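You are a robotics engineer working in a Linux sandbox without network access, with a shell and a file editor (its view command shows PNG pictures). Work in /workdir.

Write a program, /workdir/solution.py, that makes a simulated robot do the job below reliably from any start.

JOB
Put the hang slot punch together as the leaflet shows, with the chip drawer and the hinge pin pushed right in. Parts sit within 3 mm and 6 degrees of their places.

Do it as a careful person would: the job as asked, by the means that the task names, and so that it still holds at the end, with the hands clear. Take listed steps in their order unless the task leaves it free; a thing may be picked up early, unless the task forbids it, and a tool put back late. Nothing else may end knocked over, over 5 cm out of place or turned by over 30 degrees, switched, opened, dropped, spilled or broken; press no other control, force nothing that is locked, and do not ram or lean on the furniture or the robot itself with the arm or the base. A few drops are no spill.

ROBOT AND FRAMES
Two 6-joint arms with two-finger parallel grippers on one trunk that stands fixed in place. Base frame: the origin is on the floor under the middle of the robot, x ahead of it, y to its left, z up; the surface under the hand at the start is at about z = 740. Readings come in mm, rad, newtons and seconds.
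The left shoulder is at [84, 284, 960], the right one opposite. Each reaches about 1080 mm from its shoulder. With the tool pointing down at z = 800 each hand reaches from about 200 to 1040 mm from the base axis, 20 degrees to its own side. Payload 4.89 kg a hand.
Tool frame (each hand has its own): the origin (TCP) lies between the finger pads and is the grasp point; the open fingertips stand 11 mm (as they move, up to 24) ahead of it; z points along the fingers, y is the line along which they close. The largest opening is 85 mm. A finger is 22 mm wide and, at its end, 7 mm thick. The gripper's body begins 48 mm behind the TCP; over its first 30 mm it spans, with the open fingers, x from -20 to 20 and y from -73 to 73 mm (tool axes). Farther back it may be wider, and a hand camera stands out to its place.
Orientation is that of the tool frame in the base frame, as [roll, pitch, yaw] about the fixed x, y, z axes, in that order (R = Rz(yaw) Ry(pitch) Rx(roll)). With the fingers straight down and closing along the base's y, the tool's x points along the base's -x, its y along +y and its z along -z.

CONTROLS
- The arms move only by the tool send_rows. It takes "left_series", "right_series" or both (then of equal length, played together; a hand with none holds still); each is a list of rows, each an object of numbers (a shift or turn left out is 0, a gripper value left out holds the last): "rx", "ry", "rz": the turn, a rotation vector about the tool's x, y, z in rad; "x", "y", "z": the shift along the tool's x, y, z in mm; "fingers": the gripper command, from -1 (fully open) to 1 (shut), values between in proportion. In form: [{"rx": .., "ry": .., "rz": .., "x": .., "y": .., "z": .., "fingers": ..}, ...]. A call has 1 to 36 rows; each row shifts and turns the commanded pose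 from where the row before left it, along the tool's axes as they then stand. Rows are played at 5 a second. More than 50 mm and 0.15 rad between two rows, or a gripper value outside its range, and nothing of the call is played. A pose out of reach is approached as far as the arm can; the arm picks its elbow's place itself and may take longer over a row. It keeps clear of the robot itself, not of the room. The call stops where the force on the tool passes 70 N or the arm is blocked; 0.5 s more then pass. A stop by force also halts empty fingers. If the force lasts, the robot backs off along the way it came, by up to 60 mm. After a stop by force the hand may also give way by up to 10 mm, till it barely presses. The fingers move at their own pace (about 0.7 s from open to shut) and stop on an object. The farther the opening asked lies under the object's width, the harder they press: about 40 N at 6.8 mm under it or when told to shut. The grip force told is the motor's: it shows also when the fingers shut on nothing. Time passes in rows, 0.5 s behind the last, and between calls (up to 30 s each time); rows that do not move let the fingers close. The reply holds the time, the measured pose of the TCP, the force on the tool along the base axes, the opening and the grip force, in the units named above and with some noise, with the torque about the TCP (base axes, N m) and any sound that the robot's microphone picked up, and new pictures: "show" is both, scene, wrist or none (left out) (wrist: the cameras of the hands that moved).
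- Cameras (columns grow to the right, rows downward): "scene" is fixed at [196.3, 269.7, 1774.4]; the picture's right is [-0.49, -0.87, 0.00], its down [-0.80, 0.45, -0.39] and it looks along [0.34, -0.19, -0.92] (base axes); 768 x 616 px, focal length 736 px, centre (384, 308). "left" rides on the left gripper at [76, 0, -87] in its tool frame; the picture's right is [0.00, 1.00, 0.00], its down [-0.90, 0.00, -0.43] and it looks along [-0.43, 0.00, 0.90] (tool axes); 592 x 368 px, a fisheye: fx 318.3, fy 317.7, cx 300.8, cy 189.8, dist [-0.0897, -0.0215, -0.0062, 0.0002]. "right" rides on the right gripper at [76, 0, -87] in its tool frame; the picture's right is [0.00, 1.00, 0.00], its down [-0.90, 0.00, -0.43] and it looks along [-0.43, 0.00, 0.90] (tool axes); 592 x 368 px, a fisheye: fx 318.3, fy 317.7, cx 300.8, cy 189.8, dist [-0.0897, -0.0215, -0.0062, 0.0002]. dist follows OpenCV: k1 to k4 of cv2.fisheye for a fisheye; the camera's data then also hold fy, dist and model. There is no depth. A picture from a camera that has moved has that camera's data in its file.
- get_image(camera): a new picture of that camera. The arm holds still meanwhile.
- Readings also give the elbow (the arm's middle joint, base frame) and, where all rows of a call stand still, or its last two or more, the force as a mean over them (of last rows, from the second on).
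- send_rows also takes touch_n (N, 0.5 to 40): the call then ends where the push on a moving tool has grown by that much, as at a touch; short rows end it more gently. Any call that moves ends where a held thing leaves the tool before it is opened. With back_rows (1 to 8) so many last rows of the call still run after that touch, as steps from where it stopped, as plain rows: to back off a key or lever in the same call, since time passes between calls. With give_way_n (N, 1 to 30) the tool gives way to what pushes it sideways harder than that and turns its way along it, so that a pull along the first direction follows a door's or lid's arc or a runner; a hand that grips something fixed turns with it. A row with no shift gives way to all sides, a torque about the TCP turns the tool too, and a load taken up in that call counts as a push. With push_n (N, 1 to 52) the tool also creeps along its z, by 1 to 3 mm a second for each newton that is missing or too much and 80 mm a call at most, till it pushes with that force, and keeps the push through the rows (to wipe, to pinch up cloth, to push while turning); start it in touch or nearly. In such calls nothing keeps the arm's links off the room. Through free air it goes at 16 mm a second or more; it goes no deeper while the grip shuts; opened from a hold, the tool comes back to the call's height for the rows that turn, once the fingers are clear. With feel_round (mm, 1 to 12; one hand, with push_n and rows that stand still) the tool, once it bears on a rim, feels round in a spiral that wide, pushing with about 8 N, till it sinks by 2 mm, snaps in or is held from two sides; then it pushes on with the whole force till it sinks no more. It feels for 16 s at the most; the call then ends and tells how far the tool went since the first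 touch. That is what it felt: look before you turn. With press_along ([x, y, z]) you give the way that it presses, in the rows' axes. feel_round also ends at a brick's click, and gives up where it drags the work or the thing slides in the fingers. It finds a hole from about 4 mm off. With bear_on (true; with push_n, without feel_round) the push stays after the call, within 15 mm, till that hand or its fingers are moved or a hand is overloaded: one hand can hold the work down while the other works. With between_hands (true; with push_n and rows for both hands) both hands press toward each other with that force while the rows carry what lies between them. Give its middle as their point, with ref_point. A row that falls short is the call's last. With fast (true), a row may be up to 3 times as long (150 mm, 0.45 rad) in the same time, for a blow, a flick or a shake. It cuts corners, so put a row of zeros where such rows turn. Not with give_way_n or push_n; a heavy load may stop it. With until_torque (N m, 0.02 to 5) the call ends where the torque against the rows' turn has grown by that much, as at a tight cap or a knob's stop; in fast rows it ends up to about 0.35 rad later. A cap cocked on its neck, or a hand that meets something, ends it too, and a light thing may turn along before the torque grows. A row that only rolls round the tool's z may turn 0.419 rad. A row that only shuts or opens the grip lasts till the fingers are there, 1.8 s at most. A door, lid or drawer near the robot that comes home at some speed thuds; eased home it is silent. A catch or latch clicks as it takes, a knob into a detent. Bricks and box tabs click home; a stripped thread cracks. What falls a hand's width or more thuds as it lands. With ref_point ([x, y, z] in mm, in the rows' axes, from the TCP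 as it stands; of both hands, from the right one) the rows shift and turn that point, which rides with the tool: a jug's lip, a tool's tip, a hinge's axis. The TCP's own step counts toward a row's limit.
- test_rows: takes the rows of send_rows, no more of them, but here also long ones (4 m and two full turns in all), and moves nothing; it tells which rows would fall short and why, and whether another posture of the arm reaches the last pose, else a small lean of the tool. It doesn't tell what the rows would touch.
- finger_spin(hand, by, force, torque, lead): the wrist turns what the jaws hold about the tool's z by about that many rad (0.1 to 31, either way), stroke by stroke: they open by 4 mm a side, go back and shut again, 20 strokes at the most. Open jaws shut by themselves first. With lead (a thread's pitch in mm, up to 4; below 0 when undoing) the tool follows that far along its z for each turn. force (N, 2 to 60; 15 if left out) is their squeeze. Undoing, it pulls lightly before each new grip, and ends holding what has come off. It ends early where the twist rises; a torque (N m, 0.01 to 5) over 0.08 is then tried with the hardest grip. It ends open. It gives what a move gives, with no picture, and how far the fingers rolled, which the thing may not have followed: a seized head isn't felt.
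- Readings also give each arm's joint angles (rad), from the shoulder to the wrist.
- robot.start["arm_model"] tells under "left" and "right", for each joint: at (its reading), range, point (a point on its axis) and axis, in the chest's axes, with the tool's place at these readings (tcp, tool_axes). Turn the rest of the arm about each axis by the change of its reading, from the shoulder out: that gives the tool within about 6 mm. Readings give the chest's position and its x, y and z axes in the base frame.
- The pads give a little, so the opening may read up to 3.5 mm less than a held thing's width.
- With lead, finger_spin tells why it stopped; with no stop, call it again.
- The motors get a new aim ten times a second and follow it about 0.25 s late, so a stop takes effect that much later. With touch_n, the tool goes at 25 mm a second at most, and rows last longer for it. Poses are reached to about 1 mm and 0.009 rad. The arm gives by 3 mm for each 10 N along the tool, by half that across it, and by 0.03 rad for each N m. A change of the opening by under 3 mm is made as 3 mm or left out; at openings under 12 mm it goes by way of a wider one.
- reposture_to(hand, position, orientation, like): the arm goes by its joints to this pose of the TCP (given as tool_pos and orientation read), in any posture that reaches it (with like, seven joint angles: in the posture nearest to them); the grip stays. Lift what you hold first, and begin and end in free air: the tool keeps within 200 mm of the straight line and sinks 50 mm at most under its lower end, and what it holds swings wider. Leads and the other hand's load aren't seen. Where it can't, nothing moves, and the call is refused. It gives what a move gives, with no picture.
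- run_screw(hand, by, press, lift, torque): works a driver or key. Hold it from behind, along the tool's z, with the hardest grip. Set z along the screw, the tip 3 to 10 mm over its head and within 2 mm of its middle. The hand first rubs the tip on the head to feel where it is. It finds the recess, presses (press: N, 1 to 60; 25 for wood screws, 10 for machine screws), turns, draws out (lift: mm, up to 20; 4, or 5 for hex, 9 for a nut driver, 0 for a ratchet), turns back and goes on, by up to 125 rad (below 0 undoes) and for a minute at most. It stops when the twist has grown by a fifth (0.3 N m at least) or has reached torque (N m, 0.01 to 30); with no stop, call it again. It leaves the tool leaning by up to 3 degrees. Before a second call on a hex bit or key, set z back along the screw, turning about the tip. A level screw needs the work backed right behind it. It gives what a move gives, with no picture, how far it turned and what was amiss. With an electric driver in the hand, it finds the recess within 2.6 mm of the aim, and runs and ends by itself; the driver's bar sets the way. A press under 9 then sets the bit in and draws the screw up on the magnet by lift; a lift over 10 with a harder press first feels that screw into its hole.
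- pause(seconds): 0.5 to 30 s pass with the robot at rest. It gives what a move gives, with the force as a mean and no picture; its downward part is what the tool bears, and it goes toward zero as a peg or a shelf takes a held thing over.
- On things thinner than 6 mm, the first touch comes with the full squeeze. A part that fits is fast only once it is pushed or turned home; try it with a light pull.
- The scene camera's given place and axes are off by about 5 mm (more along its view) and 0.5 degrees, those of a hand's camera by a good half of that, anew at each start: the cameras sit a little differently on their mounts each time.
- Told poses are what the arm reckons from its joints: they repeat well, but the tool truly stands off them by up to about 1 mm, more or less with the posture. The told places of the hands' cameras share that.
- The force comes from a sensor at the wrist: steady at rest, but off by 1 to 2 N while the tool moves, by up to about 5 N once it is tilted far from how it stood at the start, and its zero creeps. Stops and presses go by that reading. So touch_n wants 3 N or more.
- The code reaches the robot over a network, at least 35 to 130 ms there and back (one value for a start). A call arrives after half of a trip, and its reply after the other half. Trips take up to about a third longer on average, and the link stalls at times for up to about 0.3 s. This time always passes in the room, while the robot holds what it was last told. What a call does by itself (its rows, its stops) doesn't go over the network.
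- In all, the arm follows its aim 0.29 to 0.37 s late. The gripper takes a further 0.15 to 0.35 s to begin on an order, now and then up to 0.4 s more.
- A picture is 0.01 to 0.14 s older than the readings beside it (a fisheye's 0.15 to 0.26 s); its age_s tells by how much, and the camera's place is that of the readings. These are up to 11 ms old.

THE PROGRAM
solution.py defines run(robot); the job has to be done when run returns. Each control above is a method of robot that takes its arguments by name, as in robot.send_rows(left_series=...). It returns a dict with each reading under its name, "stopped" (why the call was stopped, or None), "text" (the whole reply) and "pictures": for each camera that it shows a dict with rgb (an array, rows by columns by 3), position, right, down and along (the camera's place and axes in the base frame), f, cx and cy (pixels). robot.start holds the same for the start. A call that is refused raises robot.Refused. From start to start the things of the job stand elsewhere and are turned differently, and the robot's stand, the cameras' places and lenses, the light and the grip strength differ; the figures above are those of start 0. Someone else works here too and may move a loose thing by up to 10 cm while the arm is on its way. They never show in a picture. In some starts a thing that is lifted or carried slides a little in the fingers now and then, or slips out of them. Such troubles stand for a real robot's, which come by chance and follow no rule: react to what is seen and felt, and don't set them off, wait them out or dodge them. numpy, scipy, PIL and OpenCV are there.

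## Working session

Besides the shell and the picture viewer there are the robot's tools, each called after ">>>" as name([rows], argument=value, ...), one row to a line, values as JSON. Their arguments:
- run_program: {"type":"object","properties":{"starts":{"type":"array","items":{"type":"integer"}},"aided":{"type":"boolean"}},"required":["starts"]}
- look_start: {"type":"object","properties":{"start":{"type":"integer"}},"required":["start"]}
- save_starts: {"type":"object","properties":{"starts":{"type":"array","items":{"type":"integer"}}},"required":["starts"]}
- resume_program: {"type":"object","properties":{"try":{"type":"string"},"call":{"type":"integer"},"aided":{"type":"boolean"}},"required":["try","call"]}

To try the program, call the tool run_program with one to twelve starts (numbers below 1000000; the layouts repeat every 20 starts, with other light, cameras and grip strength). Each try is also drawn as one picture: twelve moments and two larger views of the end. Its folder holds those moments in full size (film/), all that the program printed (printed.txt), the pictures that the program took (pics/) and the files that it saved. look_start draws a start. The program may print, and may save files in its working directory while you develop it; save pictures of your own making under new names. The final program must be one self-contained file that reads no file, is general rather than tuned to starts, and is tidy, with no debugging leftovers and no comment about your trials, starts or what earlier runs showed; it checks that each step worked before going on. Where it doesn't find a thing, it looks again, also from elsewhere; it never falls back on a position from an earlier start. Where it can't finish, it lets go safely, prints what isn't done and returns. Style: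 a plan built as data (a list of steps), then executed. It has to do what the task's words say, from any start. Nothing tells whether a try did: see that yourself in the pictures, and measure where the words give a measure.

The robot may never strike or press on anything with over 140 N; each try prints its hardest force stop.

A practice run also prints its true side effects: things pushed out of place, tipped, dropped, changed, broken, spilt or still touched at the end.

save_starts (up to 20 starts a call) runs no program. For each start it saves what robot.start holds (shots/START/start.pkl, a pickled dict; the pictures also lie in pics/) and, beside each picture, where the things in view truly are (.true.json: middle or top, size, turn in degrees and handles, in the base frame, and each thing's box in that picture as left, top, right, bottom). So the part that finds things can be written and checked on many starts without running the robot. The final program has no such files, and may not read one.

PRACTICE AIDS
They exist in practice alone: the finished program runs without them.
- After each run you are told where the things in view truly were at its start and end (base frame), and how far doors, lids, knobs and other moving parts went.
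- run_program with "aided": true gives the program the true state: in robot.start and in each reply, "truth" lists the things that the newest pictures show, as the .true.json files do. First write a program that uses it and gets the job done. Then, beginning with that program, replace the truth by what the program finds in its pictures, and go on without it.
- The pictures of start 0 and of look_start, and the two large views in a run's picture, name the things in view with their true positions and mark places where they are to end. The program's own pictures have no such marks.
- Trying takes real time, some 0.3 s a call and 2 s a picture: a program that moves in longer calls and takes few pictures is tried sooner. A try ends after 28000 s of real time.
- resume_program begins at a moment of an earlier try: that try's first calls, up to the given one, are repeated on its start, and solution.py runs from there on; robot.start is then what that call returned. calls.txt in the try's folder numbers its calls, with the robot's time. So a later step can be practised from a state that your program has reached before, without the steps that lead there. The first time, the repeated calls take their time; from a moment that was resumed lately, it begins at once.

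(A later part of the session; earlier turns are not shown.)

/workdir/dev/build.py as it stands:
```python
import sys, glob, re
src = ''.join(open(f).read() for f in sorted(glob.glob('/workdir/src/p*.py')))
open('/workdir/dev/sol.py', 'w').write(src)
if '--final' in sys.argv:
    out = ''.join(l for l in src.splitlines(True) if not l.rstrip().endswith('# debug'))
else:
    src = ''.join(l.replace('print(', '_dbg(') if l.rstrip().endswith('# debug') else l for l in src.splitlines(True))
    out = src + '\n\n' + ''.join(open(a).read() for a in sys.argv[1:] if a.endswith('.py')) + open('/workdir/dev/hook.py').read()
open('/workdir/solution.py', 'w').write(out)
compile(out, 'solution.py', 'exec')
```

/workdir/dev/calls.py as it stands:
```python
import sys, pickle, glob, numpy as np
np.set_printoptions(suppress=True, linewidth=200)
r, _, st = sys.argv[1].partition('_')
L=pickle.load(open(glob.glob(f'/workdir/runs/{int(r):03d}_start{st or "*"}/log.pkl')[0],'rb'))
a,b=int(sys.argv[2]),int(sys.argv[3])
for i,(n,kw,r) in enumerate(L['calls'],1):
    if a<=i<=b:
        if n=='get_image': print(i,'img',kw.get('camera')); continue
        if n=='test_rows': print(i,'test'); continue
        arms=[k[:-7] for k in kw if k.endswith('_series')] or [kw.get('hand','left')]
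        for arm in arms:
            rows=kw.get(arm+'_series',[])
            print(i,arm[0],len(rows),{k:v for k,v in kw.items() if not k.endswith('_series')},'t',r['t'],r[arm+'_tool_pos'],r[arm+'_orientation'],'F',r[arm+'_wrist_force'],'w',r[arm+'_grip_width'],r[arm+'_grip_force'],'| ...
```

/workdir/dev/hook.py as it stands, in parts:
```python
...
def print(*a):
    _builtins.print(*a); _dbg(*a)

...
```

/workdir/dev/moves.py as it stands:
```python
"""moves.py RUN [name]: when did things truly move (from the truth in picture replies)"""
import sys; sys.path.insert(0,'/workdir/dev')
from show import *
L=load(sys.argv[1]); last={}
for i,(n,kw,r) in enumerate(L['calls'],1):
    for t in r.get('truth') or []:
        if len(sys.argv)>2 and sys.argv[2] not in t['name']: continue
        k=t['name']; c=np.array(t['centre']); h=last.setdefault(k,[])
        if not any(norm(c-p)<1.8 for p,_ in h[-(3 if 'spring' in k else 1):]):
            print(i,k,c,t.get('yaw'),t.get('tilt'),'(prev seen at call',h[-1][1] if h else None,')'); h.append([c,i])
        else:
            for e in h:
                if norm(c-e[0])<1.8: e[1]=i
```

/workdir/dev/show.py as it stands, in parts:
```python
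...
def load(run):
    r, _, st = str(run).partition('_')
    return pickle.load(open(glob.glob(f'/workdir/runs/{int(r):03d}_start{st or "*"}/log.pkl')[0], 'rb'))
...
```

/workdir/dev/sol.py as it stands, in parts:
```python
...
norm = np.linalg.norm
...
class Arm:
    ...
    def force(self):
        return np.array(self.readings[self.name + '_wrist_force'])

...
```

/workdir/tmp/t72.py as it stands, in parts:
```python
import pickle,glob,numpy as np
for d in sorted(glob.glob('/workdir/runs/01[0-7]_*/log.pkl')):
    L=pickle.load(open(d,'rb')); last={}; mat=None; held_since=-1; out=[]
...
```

```bash
cd /workdir; export OMP_NUM_THREADS=1 OPENBLAS_NUM_THREADS=1; python3 dev/build.py; python3 dev/names.py | tail -2
cat > dev/check.py <<'E'
"""check.py RUN : troubles and the true end poses relative to the body, from aided logs"""
import sys,glob,pickle,numpy as np
SEAT={'drawer':(-20,-12,756),'plate':(-10,0,768),'block':(-6,0,775),'head':(-1,0,791),'lever':(-1,0,808),'pin':(45,-7.5,806)}
for d in sorted(glob.glob(f'/workdir/runs/{int(sys.argv[1]):03d}_start*')):
    L=pickle.load(open(d+'/log.pkl','rb')); last={}; springs=[]; F=0
    for n,kw,r in L['calls']:
        T=r.get('truth') or []
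        for s in ('left','right'): F=max(F,np.linalg.norm(r.get(s+'_wrist_force',[0])))
        for t in T: last[t['name'].split()[-1]]=t
        sp=[t for t in T if 'spring' in t['name']]
        if len(sp)==2: springs=sp
    b=last['plate']; a=np.radians(b['yaw']+90); R=np.array([[np.cos(a),np.sin(a),0],[-np.sin(a),np.cos(a),0],[0,0,1]])
    o=np.array(b['centre'])*(1,1,0)
    rel=lambda t:R@(np.array(t['centre'])-o)+(-10,0,0)
    print(d[-3:],'F',round(F),' '.join(f"{k}{np.round(rel(last[k])-v).astype(int).tolist()}/{last[k]['tilt']}".replace(' ','') for k,v in SEAT.items()),[t['centre'][2] for t in springs])
E
python3 dev/check.py 19
```

```text
unused set() attrs unread set()
long lines []
136 F 31 drawer[-1,0,0]/0 plate[0,0,0]/0 block[-1,0,0]/0 head[0,0,0]/1 lever[0,-1,0]/1 pin[-1,0,0]/15 [788.0, 788.0]
144 F 28 drawer[-1,0,0]/0 plate[0,0,0]/0 block[0,0,0]/0 head[0,0,0]/2 lever[0,0,0]/1 pin[-1,0,0]/15 [788.0, 788.0]
145 F 30 drawer[-1,-1,0]/0 plate[0,0,0]/0 block[0,0,0]/0 head[0,-1,0]/2 lever[-1,-1,0]/1 pin[-1,0,0]/15 [788.0, 788.0]
146 F 30 drawer[0,-1,0]/0 plate[0,0,0]/0 block[0,-1,0]/0 head[0,-1,0]/1 lever[0,0,0]/1 pin[0,0,0]/15 [788.0, 788.0]
147 F 29 drawer[0,0,0]/0 plate[0,0,0]/0 block[1,0,0]/0 head[1,0,0]/1 lever[0,0,0]/1 pin[0,0,0]/135 [788.0, 788.0]
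148 F 29 drawer[0,0,0]/0 plate[0,0,0]/0 block[0,-1,0]/0 head[0,0,0]/1 lever[0,0,0]/1 pin[0,-1,0]/15 [788.0, 788.0]
149 F 31 drawer[0,-1,0]/0 plate[0,0,0]/0 block[1,-1,0]/0 head[1,-1,0]/2 lever[1,0,0]/1 pin[0,-1,0]/15 [788.0, 788.0]
150 F 31 drawer[-1,0,0]/0 plate[0,0,0]/0 block[0,0,0]/0 head[0,0,0]/2 lever[0,0,0]/1 pin[-1,0,0]/15 [788.0, 788.0]
151 F 31 drawer[-1,0,0]/0 plate[0,0,0]/0 block[0,0,0]/0 head[0,0,0]/2 lever[0,0,0]/1 pin[-1,1,0]/15 [788.0, 788.0]
152 F 30 drawer[-1,-1,0]/0 plate[0,0,0]/0 block[0,-1,0]/0 head[0,-1,0]/2 lever[0,0,0]/1 pin[0,0,0]/15 [788.0, 788.0]
153 F 30 drawer[-1,0,0]/0 plate[0,0,0]/0 block[0,0,0]/0 head[0,0,0]/1 lever[0,0,0]/1 pin[-1,0,0]/135 [788.0, 788.0]
156 F 31 drawer[0,0,0]/0 plate[0,0,0]/0 block[0,0,0]/0 head[0,0,0]/1 lever[0,1,0]/1 pin[0,0,0]/15 [788.0, 788.0]
```

>>> run_program(starts=[160,161,162,163,164,165,166,167,168,169,170,171], aided=true)

```text
start 160: the program ran to its end; ended at 872 s after 454 calls; force stops 0; side effects: none; picture: runs/020_start160/film.png
truly, at the start (base frame, mm): chip drawer middle [408.0, -100.0, 754.0], turned 89.0 degrees; die plate middle [444.0, 254.0, 756.0], turned -90.0 degrees; guide block middle [558.0, 254.0, 757.0], turned -90.0 degrees; return spring middle [511.0, 394.0, 754.0], turned 81.0 degrees; return spring middle [643.0, 236.0, 754.0], turned -48.0 degrees; punch head middle [551.0, 519.0, 748.0], turned 13.0 degrees; slot punch lever middle [652.0, -14.0, 753.0], turned 109.0 degrees; hinge pin middle [408.0, -216.0, 751.0], turned -80.0 degrees; slot punch body middle [574.0, 84.0, 781.0], turned -90.0 degrees; punch leaflet middle [857.0, 70.0, 873.0], turned -92.0 degrees; grey work mat middle [532.0, 84.0, 755.0], turned -90.0 degrees
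truly, at the end (base frame, mm): chip drawer middle [549.0, 107.0, 756.0], turned -66.0 degrees; die plate middle [554.0, 122.0, 768.0], turned -66.0 degrees; guide block middle [558.0, 124.0, 775.0], turned -66.0 degrees; return spring middle [559.0, 142.0, 788.0], turned 101.0 degrees; punch head middle [562.0, 126.0, 791.0], turned -66.0 degrees; slot punch lever middle [562.0, 126.0, 808.0], turned -66.0 degrees; hinge pin middle [607.0, 137.0, 805.0], turned -66.0 degrees; slot punch body middle [563.0, 126.0, 781.0], turned -66.0 degrees
die plate: the die plate has slipped out of the fingers
slot punch lever: the body is not where it was
slot punch lever: the body is not to be seen
last look at the chip drawer: the chip drawer does not sit in its place
The punch is put together.
cpu 72 pictures 105

start 161: the program ran to its end; ended at 667 s after 367 calls; force stops 0; side effects: none; picture: runs/020_start161/film.png
truly, at the start (base frame, mm): chip drawer middle [319.0, -259.0, 754.0], turned 151.0 degrees; die plate middle [394.0, 154.0, 756.0], turned -90.0 degrees; guide block middle [508.0, 154.0, 757.0], turned -90.0 degrees; return spring middle [348.0, 336.0, 754.0], turned 14.0 degrees; return spring middle [550.0, 311.0, 754.0], turned -172.0 degrees; punch head middle [574.0, 194.0, 754.0], turned -175.0 degrees; slot punch lever middle [374.0, 4.0, 753.0], turned 118.0 degrees; hinge pin middle [513.0, -337.0, 751.0], turned -106.0 degrees; slot punch body middle [524.0, -16.0, 781.0], turned -90.0 degrees; grey work mat middle [482.0, -16.0, 755.0], turned -90.0 degrees; punch leaflet middle [820.0, 39.0, 873.0], turned -84.0 degrees
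truly, at the end (base frame, mm): chip drawer middle [505.0, -21.0, 756.0], turned -91.0 degrees; die plate middle [516.0, -8.0, 768.0], turned -91.0 degrees; guide block middle [520.0, -9.0, 775.0], turned -91.0 degrees; return spring middle [529.0, 8.0, 788.0], turned 21.0 degrees; punch head middle [525.0, -9.0, 791.0], turned -91.0 degrees; slot punch lever middle [525.0, -9.0, 808.0], turned -91.0 degrees; hinge pin middle [570.0, -17.0, 806.0], turned -91.0 degrees
The punch is put together.
cpu 46 pictures 82

start 162: the program ran to its end; ended at 674 s after 359 calls; force stops 0; side effects: none; picture: runs/020_start162/film.png
truly, at the start (base frame, mm): chip drawer middle [491.0, -131.0, 754.0], turned -8.0 degrees; die plate middle [344.0, 154.0, 756.0], turned -90.0 degrees; guide block middle [458.0, 154.0, 757.0], turned -90.0 degrees; return spring middle [284.0, 255.0, 754.0], turned -158.0 degrees; return spring middle [441.0, 84.0, 754.0], turned 32.0 degrees; punch head middle [393.0, 352.0, 754.0], turned -40.0 degrees; slot punch lever middle [325.0, 5.0, 753.0], turned 68.0 degrees; hinge pin middle [328.0, -135.0, 751.0], turned -53.0 degrees; punch leaflet middle [758.0, -101.0, 873.0], turned -79.0 degrees; slot punch body middle [474.0, -16.0, 781.0], turned -90.0 degrees; grey work mat middle [432.0, -16.0, 755.0], turned -90.0 degrees
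truly, at the end (base frame, mm): chip drawer middle [455.0, -24.0, 756.0], turned -90.0 degrees; die plate middle [466.0, -12.0, 768.0], turned -90.0 degrees; guide block middle [470.0, -12.0, 775.0], turned -90.0 degrees; return spring middle [479.0, 6.0, 788.0], turned -156.0 degrees; return spring middle [478.0, -29.0, 788.0], turned 20.0 degrees; punch head middle [475.0, -12.0, 791.0], turned -90.0 degrees; slot punch lever middle [475.0, -12.0, 808.0], turned -91.0 degrees; hinge pin middle [520.0, -19.0, 806.0], turned -90.0 degrees; slot punch body middle [476.0, -12.0, 781.0], turned -90.0 degrees
The punch is put together.
cpu 44 pictures 83

start 163: the program ran to its end; ended at 920 s after 486 calls; force stops 0; side effects: none; picture: runs/020_start163/film.png
truly, at the start (base frame, mm): chip drawer middle [482.0, -210.0, 754.0], turned -21.0 degrees; die plate middle [444.0, 154.0, 756.0], turned -90.0 degrees; guide block middle [558.0, 154.0, 757.0], turned -90.0 degrees; return spring middle [482.0, 369.0, 754.0], turned -132.0 degrees; return spring middle [369.0, 50.0, 754.0], turned -98.0 degrees; punch head middle [619.0, 79.0, 754.0], turned -19.0 degrees; slot punch lever middle [650.0, -131.0, 753.0], turned -39.0 degrees; hinge pin middle [549.0, -321.0, 751.0], turned -9.0 degrees; punch leaflet middle [847.0, 45.0, 873.0], turned -87.0 degrees; slot punch body middle [574.0, -16.0, 781.0], turned -90.0 degrees; grey work mat middle [532.0, -16.0, 755.0], turned -90.0 degrees
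truly, at the end (base frame, mm): chip drawer middle [555.0, -22.0, 756.0], turned -91.0 degrees; die plate middle [566.0, -10.0, 768.0], turned -91.0 degrees; guide block middle [570.0, -10.0, 775.0], turned -91.0 degrees; return spring middle [580.0, 6.0, 788.0], turned -138.0 degrees; punch head middle [575.0, -10.0, 791.0], turned -91.0 degrees; slot punch lever middle [575.0, -9.0, 808.0], turned -91.0 degrees; hinge pin middle [621.0, -18.0, 806.0], turned -91.0 degrees
guide block: the left arm was stopped: stopped in row 9 (left hand): the held thing left the tool; the commanded pose is now the measured one
hinge pin: the right arm was stopped: stopped in row 2 (right hand): the held thing left the tool; the commanded pose is now the measured one
The punch is put together.
cpu 114 pictures 109

start 164: the program ran to its end; ended at 635 s after 362 calls; force stops 0; side effects: none; picture: runs/020_start164/film.png
truly, at the start (base frame, mm): chip drawer middle [336.0, -278.0, 754.0], turned -168.0 degrees; die plate middle [394.0, 154.0, 756.0], turned -90.0 degrees; guide block middle [508.0, 154.0, 757.0], turned -90.0 degrees; return spring middle [434.0, -12.0, 754.0], turned -171.0 degrees; return spring middle [365.0, 85.0, 754.0], turned 9.0 degrees; punch head middle [375.0, 280.0, 754.0], turned 124.0 degrees; slot punch lever middle [313.0, -168.0, 753.0], turned 6.0 degrees; hinge pin middle [553.0, -338.0, 751.0], turned 178.0 degrees; slot punch body middle [524.0, -16.0, 781.0], turned -90.0 degrees; punch leaflet middle [776.0, -82.0, 873.0], turned -92.0 degrees; grey work mat middle [482.0, -16.0, 755.0], turned -90.0 degrees
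truly, at the end (base frame, mm): chip drawer middle [506.0, -24.0, 756.0], turned -90.0 degrees; die plate middle [517.0, -13.0, 768.0], turned -90.0 degrees; guide block middle [521.0, -13.0, 775.0], turned -91.0 degrees; return spring middle [530.0, 4.0, 788.0], turned 11.0 degrees; punch head middle [526.0, -13.0, 791.0], turned -91.0 degrees; slot punch lever middle [525.0, -12.0, 808.0], turned -90.0 degrees; hinge pin middle [572.0, -20.0, 806.0], turned -91.0 degrees
The punch is put together.
cpu 47 pictures 83

start 165: the program ran to its end; ended at 671 s after 366 calls; force stops 0; side effects: none; picture: runs/020_start165/film.png
truly, at the start (base frame, mm): chip drawer middle [496.0, -114.0, 754.0], turned -116.0 degrees; die plate middle [494.0, 254.0, 756.0], turned -90.0 degrees; guide block middle [608.0, 254.0, 757.0], turned -90.0 degrees; return spring middle [418.0, 107.0, 754.0], turned -39.0 degrees; return spring middle [683.0, 382.0, 754.0], turned -68.0 degrees; punch head middle [588.0, 492.0, 753.0], turned -66.0 degrees; slot punch lever middle [634.0, -120.0, 761.0], turned 179.0 degrees; hinge pin middle [585.0, -268.0, 751.0], turned 126.0 degrees; slot punch body middle [624.0, 84.0, 781.0], turned -90.0 degrees; grey work mat middle [582.0, 84.0, 755.0], turned -90.0 degrees; punch leaflet middle [901.0, 105.0, 873.0], turned -86.0 degrees
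truly, at the end (base frame, mm): chip drawer middle [605.0, 73.0, 756.0], turned -91.0 degrees; die plate middle [616.0, 85.0, 768.0], turned -91.0 degrees; guide block middle [620.0, 85.0, 775.0], turned -91.0 degrees; return spring middle [628.0, 69.0, 788.0], turned -35.0 degrees; punch head middle [624.0, 86.0, 791.0], turned -91.0 degrees; slot punch lever middle [624.0, 85.0, 808.0], turned -91.0 degrees; hinge pin middle [670.0, 78.0, 806.0], turned -91.0 degrees
The punch is put together.
cpu 50 pictures 84

start 166: the program ran to its end; ended at 837 s after 460 calls; force stops 0; side effects: none; picture: runs/020_start166/film.png
truly, at the start (base frame, mm): chip drawer middle [422.0, -22.0, 754.0], turned 96.0 degrees; die plate middle [394.0, 254.0, 756.0], turned -90.0 degrees; guide block middle [508.0, 254.0, 757.0], turned -90.0 degrees; return spring middle [465.0, 256.0, 754.0], turned 8.0 degrees; return spring middle [614.0, 143.0, 754.0], turned -45.0 degrees; punch head middle [309.0, 191.0, 754.0], turned -179.0 degrees; slot punch lever middle [384.0, -332.0, 751.0], turned -76.0 degrees; hinge pin middle [339.0, -111.0, 749.0], turned 176.0 degrees; slot punch body middle [524.0, 84.0, 781.0], turned -90.0 degrees; punch leaflet middle [787.0, 26.0, 873.0], turned -85.0 degrees; grey work mat middle [482.0, 84.0, 755.0], turned -90.0 degrees
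truly, at the end (base frame, mm): chip drawer middle [505.0, 75.0, 756.0], turned -92.0 degrees; die plate middle [517.0, 87.0, 768.0], turned -91.0 degrees; guide block middle [521.0, 87.0, 775.0], turned -91.0 degrees; punch head middle [525.0, 87.0, 791.0], turned -92.0 degrees; slot punch lever middle [525.0, 88.0, 808.0], turned -91.0 degrees; hinge pin middle [571.0, 79.0, 806.0], turned -92.0 degrees
guide block: the left arm was stopped: stopped in row 9 (left hand): the held thing left the tool; the commanded pose is now the measured one
guide block: the left arm was stopped: stopped in row 5 (left hand): the held thing left the tool; the commanded pose is now the measured one
hinge pin: the right arm was stopped: stopped in row 7 (right hand): the held thing left the tool; the commanded pose is now the measured one
The punch is put together.
cpu 100 pictures 101

start 167: the program ran to its end; ended at 639 s after 356 calls; force stops 0; side effects: none; picture: runs/020_start167/film.png
truly, at the start (base frame, mm): chip drawer middle [532.0, -275.0, 754.0], turned -60.0 degrees; die plate middle [444.0, 204.0, 756.0], turned -90.0 degrees; guide block middle [558.0, 204.0, 757.0], turned -90.0 degrees; return spring middle [671.0, 118.0, 754.0], turned 32.0 degrees; return spring middle [533.0, 323.0, 754.0], turned -61.0 degrees; punch head middle [356.0, 35.0, 752.0], turned 105.0 degrees; slot punch lever middle [444.0, -125.0, 753.0], turned 147.0 degrees; hinge pin middle [473.0, -364.0, 749.0], turned -89.0 degrees; slot punch body middle [574.0, 34.0, 781.0], turned -90.0 degrees; grey work mat middle [532.0, 34.0, 755.0], turned -90.0 degrees; punch leaflet middle [858.0, 119.0, 873.0], turned -98.0 degrees
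truly, at the end (base frame, mm): chip drawer middle [554.0, 29.0, 756.0], turned -91.0 degrees; die plate middle [565.0, 41.0, 768.0], turned -91.0 degrees; guide block middle [569.0, 41.0, 775.0], turned -90.0 degrees; punch head middle [574.0, 41.0, 791.0], turned -91.0 degrees; slot punch lever middle [574.0, 41.0, 808.0], turned -91.0 degrees; hinge pin middle [619.0, 34.0, 806.0], turned -91.0 degrees
The punch is put together.
cpu 44 pictures 83

start 168: the program ran to its end; ended at 715 s after 395 calls; force stops 0; side effects: none; picture: runs/020_start168/film.png
truly, at the start (base frame, mm): chip drawer middle [394.0, -137.0, 754.0], turned -144.0 degrees; die plate middle [344.0, 154.0, 756.0], turned -90.0 degrees; guide block middle [458.0, 154.0, 757.0], turned -90.0 degrees; return spring middle [264.0, 157.0, 754.0], turned 43.0 degrees; return spring middle [372.0, 3.0, 754.0], turned 100.0 degrees; punch head middle [581.0, 83.0, 754.0], turned -131.0 degrees; slot punch lever middle [563.0, -148.0, 753.0], turned -171.0 degrees; hinge pin middle [391.0, -284.0, 751.0], turned 137.0 degrees; punch leaflet middle [759.0, 1.0, 873.0], turned -94.0 degrees; slot punch body middle [474.0, -16.0, 781.0], turned -90.0 degrees; grey work mat middle [432.0, -16.0, 755.0], turned -90.0 degrees
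truly, at the end (base frame, mm): chip drawer middle [454.0, -23.0, 756.0], turned -92.0 degrees; die plate middle [465.0, -11.0, 768.0], turned -92.0 degrees; guide block middle [469.0, -11.0, 775.0], turned -92.0 degrees; return spring middle [477.0, -29.0, 788.0], turned 155.0 degrees; punch head middle [474.0, -11.0, 791.0], turned -92.0 degrees; slot punch lever middle [474.0, -11.0, 808.0], turned -91.0 degrees; hinge pin middle [519.0, -20.0, 806.0], turned -92.0 degrees
return spring: the fingers missed the return spring
The punch is put together.
cpu 52 pictures 92

start 169: the program ran to its end; ended at 652 s after 360 calls; force stops 0; side effects: none; picture: runs/020_start169/film.png
truly, at the start (base frame, mm): chip drawer middle [332.0, -86.0, 754.0], turned 69.0 degrees; die plate middle [344.0, 204.0, 756.0], turned -90.0 degrees; guide block middle [458.0, 204.0, 757.0], turned -90.0 degrees; return spring middle [381.0, 368.0, 754.0], turned -164.0 degrees; return spring middle [304.0, 292.0, 754.0], turned -117.0 degrees; punch head middle [461.0, 418.0, 754.0], turned -92.0 degrees; slot punch lever middle [457.0, -250.0, 753.0], turned -75.0 degrees; hinge pin middle [289.0, -330.0, 751.0], turned 43.0 degrees; punch leaflet middle [759.0, 18.0, 873.0], turned -96.0 degrees; slot punch body middle [474.0, 34.0, 781.0], turned -90.0 degrees; grey work mat middle [432.0, 34.0, 755.0], turned -90.0 degrees
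truly, at the end (base frame, mm): chip drawer middle [455.0, 25.0, 756.0], turned -91.0 degrees; die plate middle [466.0, 37.0, 768.0], turned -91.0 degrees; guide block middle [470.0, 37.0, 775.0], turned -90.0 degrees; return spring middle [479.0, 54.0, 788.0], turned -129.0 degrees; punch head middle [475.0, 37.0, 791.0], turned -91.0 degrees; slot punch lever middle [475.0, 37.0, 808.0], turned -90.0 degrees; hinge pin middle [520.0, 29.0, 806.0], turned -90.0 degrees; slot punch body middle [476.0, 37.0, 781.0], turned -91.0 degrees
The punch is put together.
cpu 43 pictures 83

start 170: the program ran to its end; ended at 773 s after 415 calls; force stops 0; side effects: none; picture: runs/020_start170/film.png
truly, at the start (base frame, mm): chip drawer middle [405.0, -147.0, 754.0], turned -140.0 degrees; die plate middle [444.0, 254.0, 756.0], turned -90.0 degrees; guide block middle [558.0, 254.0, 757.0], turned -90.0 degrees; return spring middle [541.0, 428.0, 754.0], turned 106.0 degrees; return spring middle [576.0, 186.0, 754.0], turned 128.0 degrees; punch head middle [450.0, 387.0, 765.0], turned -79.0 degrees; slot punch lever middle [442.0, -338.0, 750.0], turned 1.0 degrees; hinge pin middle [602.0, -200.0, 751.0], turned -116.0 degrees; slot punch body middle [574.0, 84.0, 781.0], turned -90.0 degrees; grey work mat middle [532.0, 84.0, 755.0], turned -90.0 degrees
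truly, at the end (base frame, mm): chip drawer middle [556.0, 75.0, 756.0], turned -93.0 degrees; die plate middle [567.0, 87.0, 768.0], turned -93.0 degrees; guide block middle [571.0, 86.0, 775.0], turned -93.0 degrees; punch head middle [576.0, 86.0, 791.0], turned -93.0 degrees; slot punch lever middle [576.0, 86.0, 808.0], turned -93.0 degrees; hinge pin middle [621.0, 77.0, 806.0], turned -93.0 degrees
return spring: the return spring has moved
return spring: the left arm was stopped: stopped in row 17 (left hand): the held thing left the tool; the commanded pose is now the measured one
The punch is put together.
cpu 57 pictures 95

start 171: the program ran to its end; ended at 685 s after 376 calls; force stops 0; side effects: none; picture: runs/020_start171/film.png
truly, at the start (base frame, mm): chip drawer middle [411.0, -112.0, 754.0], turned 4.0 degrees; die plate middle [444.0, 154.0, 756.0], turned -90.0 degrees; guide block middle [558.0, 154.0, 757.0], turned -90.0 degrees; return spring middle [441.0, 55.0, 754.0], turned 132.0 degrees; return spring middle [532.0, 397.0, 745.0], turned 0.0 degrees; punch head middle [604.0, 280.0, 754.0], turned -104.0 degrees; slot punch lever middle [652.0, 119.0, 753.0], turned 36.0 degrees; hinge pin middle [468.0, -176.0, 751.0], turned 30.0 degrees; slot punch body middle [574.0, -16.0, 781.0], turned -90.0 degrees; punch leaflet middle [832.0, -39.0, 873.0], turned -91.0 degrees; grey work mat middle [532.0, -16.0, 755.0], turned -90.0 degrees
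truly, at the end (base frame, mm): chip drawer middle [556.0, -18.0, 756.0], turned -91.0 degrees; die plate middle [567.0, -6.0, 768.0], turned -91.0 degrees; guide block middle [571.0, -6.0, 775.0], turned -91.0 degrees; return spring middle [580.0, 11.0, 788.0], turned 112.0 degrees; punch head middle [576.0, -6.0, 791.0], turned -91.0 degrees; slot punch lever middle [576.0, -7.0, 808.0], turned -91.0 degrees; hinge pin middle [622.0, -14.0, 806.0], turned -91.0 degrees
The punch is put together.
cpu 59 pictures 87
```

```bash
cd /workdir; ls; ls runs | tail -20; wc -l src/*
```

```text
dev
pics
runs
shots
solution.py
src
src_old1
src_old2
src_old3
src_old4
src_old5
src_old6
start0
tmp
019_start147
019_start148
019_start149
019_start150
019_start151
019_start152
019_start153
019_start156
020_start160
020_start161
020_start162
020_start163
020_start164
020_start165
020_start166
020_start167
020_start168
020_start169
020_start170
020_start171
    90 src/p1_geometry.py
   271 src/p2_shapes.py
   331 src/p3_vision.py
   184 src/p4_arm.py
   134 src/p5_parts.py
   141 src/p6_bench.py
   348 src/p7_search.py
   480 src/p8_skills.py
   106 src/p9_plan.py
  2085 total
```

```bash
cd /workdir; export OMP_NUM_THREADS=1 OPENBLAS_NUM_THREADS=1; python3 dev/check.py 20 2>&1 | tail -40; cat runs/020_start160/printed.txt; python3 dev/moves.py 20_160 body | tail -20
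```

```text
160 F 29 drawer[-1,0,0]/0 plate[0,0,0]/0 block[0,0,0]/0 head[0,0,0]/2 lever[0,0,0]/1 pin[0,0,-1]/15 [788.0, 788.0]
161 F 31 drawer[-1,-1,0]/0 plate[0,0,0]/0 block[0,-1,0]/0 head[0,-1,0]/1 lever[0,-1,0]/1 pin[-1,-1,0]/15 [788.0, 788.0]
162 F 31 drawer[-1,0,0]/0 plate[0,0,0]/0 block[0,0,0]/0 head[0,0,0]/2 lever[0,0,0]/0 pin[-1,0,0]/15 [788.0, 788.0]
163 F 30 drawer[-1,0,0]/0 plate[0,0,0]/0 block[0,0,0]/0 head[0,0,0]/2 lever[0,1,0]/1 pin[0,0,0]/15 [788.0, 788.0]
164 F 31 drawer[-1,1,0]/0 plate[0,0,0]/0 block[0,0,0]/0 head[0,0,0]/2 lever[-1,1,0]/0 pin[0,0,0]/15 [788.0, 788.0]
165 F 30 drawer[-1,0,0]/0 plate[0,0,0]/0 block[0,0,0]/0 head[-1,1,0]/1 lever[-1,0,0]/1 pin[-1,1,0]/15 [788.0, 788.0]
166 F 30 drawer[-2,0,0]/0 plate[0,0,0]/0 block[0,0,0]/0 head[-1,0,0]/2 lever[-1,1,0]/0 pin[-1,0,0]/135 [788.0, 788.0]
167 F 30 drawer[-1,0,0]/0 plate[0,0,0]/0 block[0,0,0]/0 head[0,0,0]/2 lever[0,0,0]/1 pin[-1,1,0]/15 [788.0, 788.0]
168 F 29 drawer[-1,0,0]/0 plate[0,0,0]/0 block[0,0,0]/0 head[0,0,0]/1 lever[0,0,0]/1 pin[-1,0,0]/15 [788.0, 788.0]
169 F 28 drawer[-1,0,0]/0 plate[0,0,0]/0 block[0,0,0]/0 head[0,0,0]/2 lever[0,0,0]/1 pin[-1,0,0]/15 [788.0, 788.0]
170 F 32 drawer[0,-1,0]/0 plate[0,0,0]/0 block[0,-1,0]/0 head[0,-1,0]/1 lever[0,-1,0]/1 pin[-1,0,0]/15 [788.0, 788.0]
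171 F 29 drawer[-1,0,0]/0 plate[0,0,0]/0 block[0,0,0]/0 head[0,0,0]/2 lever[0,-1,0]/1 pin[0,0,0]/15 [788.0, 788.0]
die plate: the die plate has slipped out of the fingers
slot punch lever: the body is not where it was
slot punch lever: the body is not to be seen
last look at the chip drawer: the chip drawer does not sit in its place
The punch is put together.
cpu 72 pictures 105
1 slot punch body [574.  84. 781.] -90.0 0 (prev seen at call None )
97 slot punch body [574.  86. 781.] -92.0 0 (prev seen at call 96 )
98 slot punch body [574.  88. 781.] -92.0 0 (prev seen at call 97 )
100 slot punch body [574.  91. 781.] -92.0 0 (prev seen at call 99 )
102 slot punch body [574.  93. 781.] -91.0 0 (prev seen at call 101 )
103 slot punch body [574.  87. 781.] -90.0 0 (prev seen at call 102 )
136 slot punch body [574.  80. 781.] -88.0 0 (prev seen at call 135 )
137 slot punch body [575.  71. 781.] -87.0 0 (prev seen at call 136 )
294 slot punch body [565. 116. 781.] -67.0 0 (prev seen at call 293 )
402 slot punch body [565. 119. 781.] -64.0 0 (prev seen at call 401 )
405 slot punch body [564. 122. 781.] -64.0 1 (prev seen at call 404 )
434 slot punch body [564. 124. 781.] -68.0 0 (prev seen at call 433 )
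436 slot punch body [563. 126. 781.] -68.0 0 (prev seen at call 435 )
437 slot punch body [563. 128. 781.] -68.0 0 (prev seen at call 436 )
439 slot punch body [563. 126. 781.] -66.0 0 (prev seen at call 438 )
```

```bash
cd /workdir; python3 dev/calls.py 20_160 272 312 | cut -c1-220; grep -n "" runs/020_start160/debug.txt | cut -c1-200 | sed -n 40,110p
```

```text
272 l 9 {'touch_n': 7.0} t 509.3 [564.9, 70.4, 814.8] [-3.141, 0.536, -3.086] F [-2.7, -1.1, -2.0] w 56.9 22.6 | oF [0.6, -0.6, 0.9] 
273 l 4 {'touch_n': 7} t 510.8 [564.7, 70.3, 810.9] [-3.141, 0.538, -3.086] F [-1.3, -1.0, 2.5] w 56.9 22.7 | oF [0.6, -0.7, 0.9] 
274 l 1 {} t 513.0 [564.7, 70.3, 810.9] [-3.141, 0.536, -3.086] F [-1.0, -1.1, 0.2] w 68.8 0.1 | oF [0.5, -0.7, 0.7] 
275 l 5 {} t 514.7 [543.6, 68.8, 846.0] [3.142, 0.538, -3.086] F [-1.2, -0.9, -0.7] w 68.8 0.1 | oF [0.6, -0.6, 1.0] 
276 img left
277 img right
278 l 15 {} t 519.3 [429.8, 433.2, 1045.0] [-3.142, 0.003, 3.141] F [0.0, -0.2, -0.1] w 68.8 0.0 | oF [1.0, -0.4, 0.7] 
279 test
280 r 34 {} t 527.0 [648.3, -8.1, 826.5] [-3.14, 0.085, 1.838] F [-0.9, 0.2, -0.4] w 85.0 0.0 | oF [-0.6, -0.2, 0.0] 
281 img right
282 test
283 r 20 {} t 531.9 [627.7, -22.1, 852.0] [-3.14, 0.085, -2.881] F [0.1, 0.5, 0.0] w 85.0 0.0 | oF [-0.2, 0.1, -0.2] 
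284 img right
285 test
286 test
287 r 7 {} t 536.5 [681.2, -5.9, 808.4] [-3.14, -0.143, -2.811] F [-0.5, -0.5, 0.8] w 69.8 0.1 | oF [-0.5, 0.0, -0.3] 
288 r 2 {} t 537.6 [681.2, -2.8, 809.4] [3.138, -0.145, -2.805] F [-0.7, -1.0, 0.3] w 69.8 0.0 | oF [-0.4, 0.0, -0.1] 
289 img right
290 r 9 {'touch_n': 8} t 540.3 [676.7, -4.1, 773.2] [3.138, -0.145, -2.805] F [-0.2, -0.1, 0.9] w 69.8 0.1 | oF [-0.1, 0.2, -0.4] 
291 r 4 {'touch_n': 8} t 541.8 [675.9, -4.6, 767.4] [3.138, -0.145, -2.805] F [-0.3, 0.4, 1.1] w 69.8 0.1 | oF [-0.4, -0.1, -0.2] 
292 r 2 {} t 542.9 [675.9, -4.6, 767.5] [3.138, -0.145, -2.805] F [-0.4, 0.4, 1.2] w 69.8 0.1 | oF [-0.4, 0.0, -0.4] 
293 r 1 {} t 544.9 [676.0, -4.6, 767.6] [3.138, -0.147, -2.805] F [-0.7, 0.4, 1.0] w 56.2 22.5 | oF [-0.4, -0.2, -0.3] 
294 r 35 {} t 552.6 [550.7, 68.1, 863.1] [-3.14, 0.0, 0.047] F [4.2, -3.4, -1.7] w 56.5 23.1 | oF [-0.5, 0.3, -0.3] 
295 r 2 {'touch_n': 10} t 553.8 [549.6, 68.3, 859.3] [-3.14, 0.0, 0.047] F [1.4, -4.8, 1.1] w 56.5 22.8 | oF [-0.5, 0.2, -0.3] 
296 test
297 l 24 {} t 560.1 [593.9, 189.8, 930.0] [3.142, 0.49, 1.539] F [-1.6, -0.5, 0.2] w 85.3 0.0 | oF [1.3, -3.1, -0.1] 
298 img right
299 img left
300 l 22 {} t 565.8 [429.8, 433.5, 1045.3] [-3.14, 0.0, -3.141] F [-0.7, 0.3, -0.4] w 85.3 0.0 | oF [1.4, -2.9, -0.1] 
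301 test
302 r 33 {} t 573.4 [617.9, -216.4, 797.9] [3.142, -0.157, -3.138] F [0.0, 0.1, 0.1] w 56.5 23.0 | oF [-0.5, 0.1, -0.4] 
303 r 6 {'touch_n': 10} t 575.3 [618.6, -216.0, 775.4] [3.138, -0.162, -3.142] F [1.8, 0.6, 3.9] w 56.2 23.4 | oF [-0.5, 0.0, -0.2] 
304 r 9 {'touch_n': 4} t 576.7 [618.9, -216.2, 773.1] [3.136, -0.164, -3.14] F [-0.8, -0.1, 1.0] w 56.2 22.7 | oF [-0.2, 0.0, -0.4] stopped in row 4 (right hand): the force on the tool changed by as much as was asked; th
305 r 1 {} t 578.0 [618.3, -216.9, 773.2] [-3.141, -0.157, 3.142] F [-1.0, -0.1, 0.0] w 67.3 0.0 | oF [-0.3, 0.1, -0.1] 
306 r 5 {} t 579.7 [624.3, -216.1, 814.7] [-3.141, -0.157, 3.142] F [-0.1, 0.2, 0.4] w 67.3 0.1 | oF [-0.3, 0.0, -0.2] 
307 r 10 {} t 582.5 [430.8, -267.4, 1045.9] [3.14, -0.002, -3.141] F [-0.2, -0.9, -0.2] w 67.3 0.1 | oF [-0.1, 0.2, -0.2] 
308 img scene
309 test
310 l 13 {} t 586.0 [589.3, 134.1, 926.7] [-3.138, -0.175, -3.141] F [-0.1, 0.1, 0.8] w 85.3 0.1 | oF [0.0, -0.2, 0.2] 
311 img left
312 l 12 {} t 589.7 [430.0, 434.0, 1045.1] [-3.14, 0.0, 3.141] F [-0.5, -0.3, -0.3] w 85.3 0.0 | oF [-0.1, 0.1, -0.1] 
40:[56]     return spring [649. 236. 753.] 0.87 taken
41:[56]     return spring [511. 394. 753.] 0.74 
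42:[56]     return spring [511. 394. 753.] 0.74 
43:[56]     return spring [609. 134. 753.] 0.31 
44:[56]     return spring [609. 134. 753.] 0.31 
45:[56] == chip drawer
46:[56]    lane slot punch lever 8
47:[63] found slot punch lever [650.5 -13.9 752.4] [ 0.139 -0.004  0.99 ] -161 [0.76 0.56] 0.62
48:[69] found chip drawer [406.6 -99.2 754.2] [ 0.005 -0.008  1.   ] 179 [0.78 0.83] 0.79
49:[69]    neighbour hinge pin [ 409.7 -214.2  750.2] [ 406.5 -215.1  750.9] 0.44
50:[70]    grasp cost 4.1
51:[72] pick right [407.8 -56.8 772.7] [-0.1   0.01  0.  ] 89 (0, -82.3, 9) 41.8 moved [0.4 0.1 0.3] [0.78 0.83 0.79]
52:[77] grip 22.0 23.0 [-0.3  0.2  0.3] [-0.322 -0.     0.21   0.    -0.001 -0.   ]
53:[83]   measure [0.34 0.75] slip [-0.096 -0.808  2.814 -0.003 -0.001  0.002] body [0.53 0.71] [572.359  85.18  744.993   0.002   0.     -0.001]
54:[86]   off [ 1.095  5.276 -0.232  0.006  0.002  0.001] left [-0.575 -0.674  0.253 -0.006 -0.002  0.001]
55:[89]   gap 71.4 force [-0.2  0.2 -0.3] [-1.7  0.7 -0.5] free
56:[90]   gap 62.9 force [ 2.  -0.1  0.2] [-1.5  0.8 -0.6] free
57:[91]   gap 8.7 force [ 2.6 -1.6 -0.7] [-1.5  0.6 -0.4] free
58:[97]   push 6 2.8 [ 0.1 -4.  -0.1] [-0.9  1.9 -0.5] [552.8 144.  778.2] None
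59:[98]   push 9 4.6 [-0.7 -9.8  0.4] [-0.6  6.6 -1.2] [552.8 145.2 778.5] None
60:[99]   push 12 5.9 [ -0.6 -13.1   1.2] [-0.9 10.  -1.2] [553.  146.6 778.4] None
61:[100]   push 15 7.7 [ -1.6 -18.4   3.3] [-0.9 14.4 -0.9] [553.2 147.9 778.5] None
62:[101]   push 18 8.8 [  0.2 -22.8   4. ] [-1.5 17.1 -0.6] [553.3 149.1 778.8] None
63:[102]   push 21 10.7 [ -0.8 -27.4   4.1] [-2.  21.4 -0.5] [553.3 150.3 779. ] None
64:[110]   track chip drawer [0.74 0.27 0.17 0.09 0.15 0.1 ] [-0.19  -0.055  0.063 -0.    -0.    -0.   ]
65:[110]   inspect chip drawer 0.74 [0.14 0.19] [0.055 0.2   0.   ] [0.67 0.77] [572.4    88.2   745.618   0.001  -0.     -0.001]
66:[110] == die plate
67:[117] found die plate [443.8 253.9 755.1] [0.001 0.002 1.   ] 0 [0.69 0.7 ] 0.69
68:[118]    grasp cost 0.0
69:[120] pick left [443.5 253.8 770.7] [ 0. -0.  0.] 0 (-13, 0, 2) 77 moved [-0.3 -0.1 -0.4] [0.69 0.7  0.74]
70:[126] grip 56.9 22.8 [-0.5  0.2  0.6] [ 0.123 -0.    -0.364 -0.     0.001 -0.   ]
71:[132]   measure [0.72 0.73] slip [-1.013  0.582 -0.258 -0.012 -0.003  0.003] body [0.81 0.56] [573.418  87.214 745.977   0.002  -0.      0.001]
72:[134]   off [ 0.104 -1.854 -8.474 -0.009  0.001  0.008] left [-0.375  0.309  0.116  0.    -0.003 -0.   ]
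73:[135]   gap 33.7 force [ 2.1 -0.2  0.2] [ 1.7 -0.2  0.3] free
74:[136]   gap 15.6 force [-0.5  2.9  0.1] [ 1.7 -0.1  0.1] STOP
75:[137] die plate: the die plate has slipped out of the fingers
76:[139] == clearing the left hand
77:[140] == clearing the right hand
78:[141] == die plate
79:[146]   track chip drawer [0.69 0.35 0.19 0.14 0.15 0.11] [-0.12  -0.909  0.28  -0.001 -0.    -0.   ]
80:[146]   inspect chip drawer 0.69 [0.15 0.21] [0.909 0.305 0.001] [0.59 0.7 ] [573.371  71.969 745.796   0.001   0.001   0.053]
81:[153]        die plate [631. 130. 745.] 0.191 [640. 153. 748.] 0.28 cover 0.15
82:[153]        die plate [557. 218. 745.] 0.085 [550. 247. 774.] 0.3 cover 0.0
83:[153]        die plate [615.   6. 745.] 0.072 [630. -13. 748.] 0.54 cover 0.0
84:[153]        die plate [473. 358. 745.] 0.05 [492. 353. 757.] 0.71 cover 0.0
85:[153]    likely [([492.0, 353.0, 757.0], 0.35), ([630.0, -13.0, 748.0], 0.27), ([640.0, 153.0, 748.0], 0.2), ([550.0, 247.0, 774.0], 0.15)]
86:[161]   track die plate [0.74 0.66 0.33 0.16 0.14 0.14 0.13 0.08 0.1  0.07 0.07] [ 0.055  0.083 -0.197  0.008  0.02   0.006]
87:[161] found die plate [563.3  71.4 767.9] [-0.02  0.01  1.  ] 3 [0.8  0.76] 0.91
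88:[161] == guide block
89:[168] found guide block [557.4 253.6 756.7] [-0.006  0.002  1.   ] 0 [0.77 0.73] 0.74
90:[169]    grasp cost 0.0
91:[171] pick left [557.7 253.3 772.8] [0. 0. 0.] 0 (-9, 0, 5) 77 moved [ 0.2 -0.3  0.2] [0.77 0.73 0.86]
92:[177] grip 56.9 22.4 [-0.3  0.9  0.2] [ 0.876  0.    -0.174 -0.    -0.     0.   ]
93:[183]   measure [0.82 0.43] slip [-0.43   0.161  0.383 -0.003 -0.005  0.001] body [0.84 0.62] [574.221  71.312 745.777   0.002   0.      0.053]
94:[186]   off [ 0.531 -1.793 -7.183 -0.007  0.006 -0.002] left [ 0.164 -0.555 -0.566  0.001  0.001  0.001]
95:[187]   gap 29.6 force [ 0.8  1.4 -1.4] [ 0.7 -0.4  0.5] free
96:[188]   gap -0.2 force [-0.8  0.8  3.4] [ 0.6 -0.4  0.5] free
97:[192]   track guide block [0.73 0.52 0.31 0.12 0.1  0.12] [ 0.439 -0.211 -0.127  0.008 -0.014  0.   ]
98:[192]   inspect guide block 0.73 [0.27 0.08] [-0.127  0.487  0.016] [0.8  0.63] [574.208  71.173 745.759   0.002  -0.001   0.054]
99:[192] == return spring
100:[199] found return spring [642.6 236.  753.4] [0.001 0.    1.   ] 43 [0.77 0.67] 0.96
101:[200]    grasp cost 0.0
102:[202] pick left [642.5 235.5 774.2] [ 0. -0.  0.] -2 (0, 0, 9) 31.6 moved [-0.1 -0.5 -0. ] [0.77 0.67 0.6 ]
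103:[208] grip 11.5 22.4 [0.2 0.4 0.5] [ 0.48   0.    -0.712 -0.     0.002  0.   ]
104:[214]   measure [0.77 0.67 0.6 ] slip [0. 0. 0. 0. 0. 0.] body [0.8 0.6] [573.918  70.922 745.989   0.001   0.      0.054]
105:[215]   off [-0.597 -0.375 -8.245  0.005 -0.     0.   ] left [ 0.157  0.127 -0.256 -0.005  0.001 -0.   ]
106:[216]   gap 19.4 force [-0.3 -0.5 -0.1] [0.9 0.5 0.2] free
107:[217]   gap -1.5 force [-0.4 -0.3  0.2] [0.9 0.5 0.2] free
108:[221]   track return spring [0.49 0.38 0.31 0.31 0.24 0.21] [ 1.83   0.479  0.887  0.016 -0.126 -0.015]
109:[221]   inspect return spring 0.49 [0.2 0.4] [0.887 1.891 0.128] [0.68 0.6 ] [574.009  70.954 746.452   0.001  -0.002   0.051]
110:[221] == return spring
```

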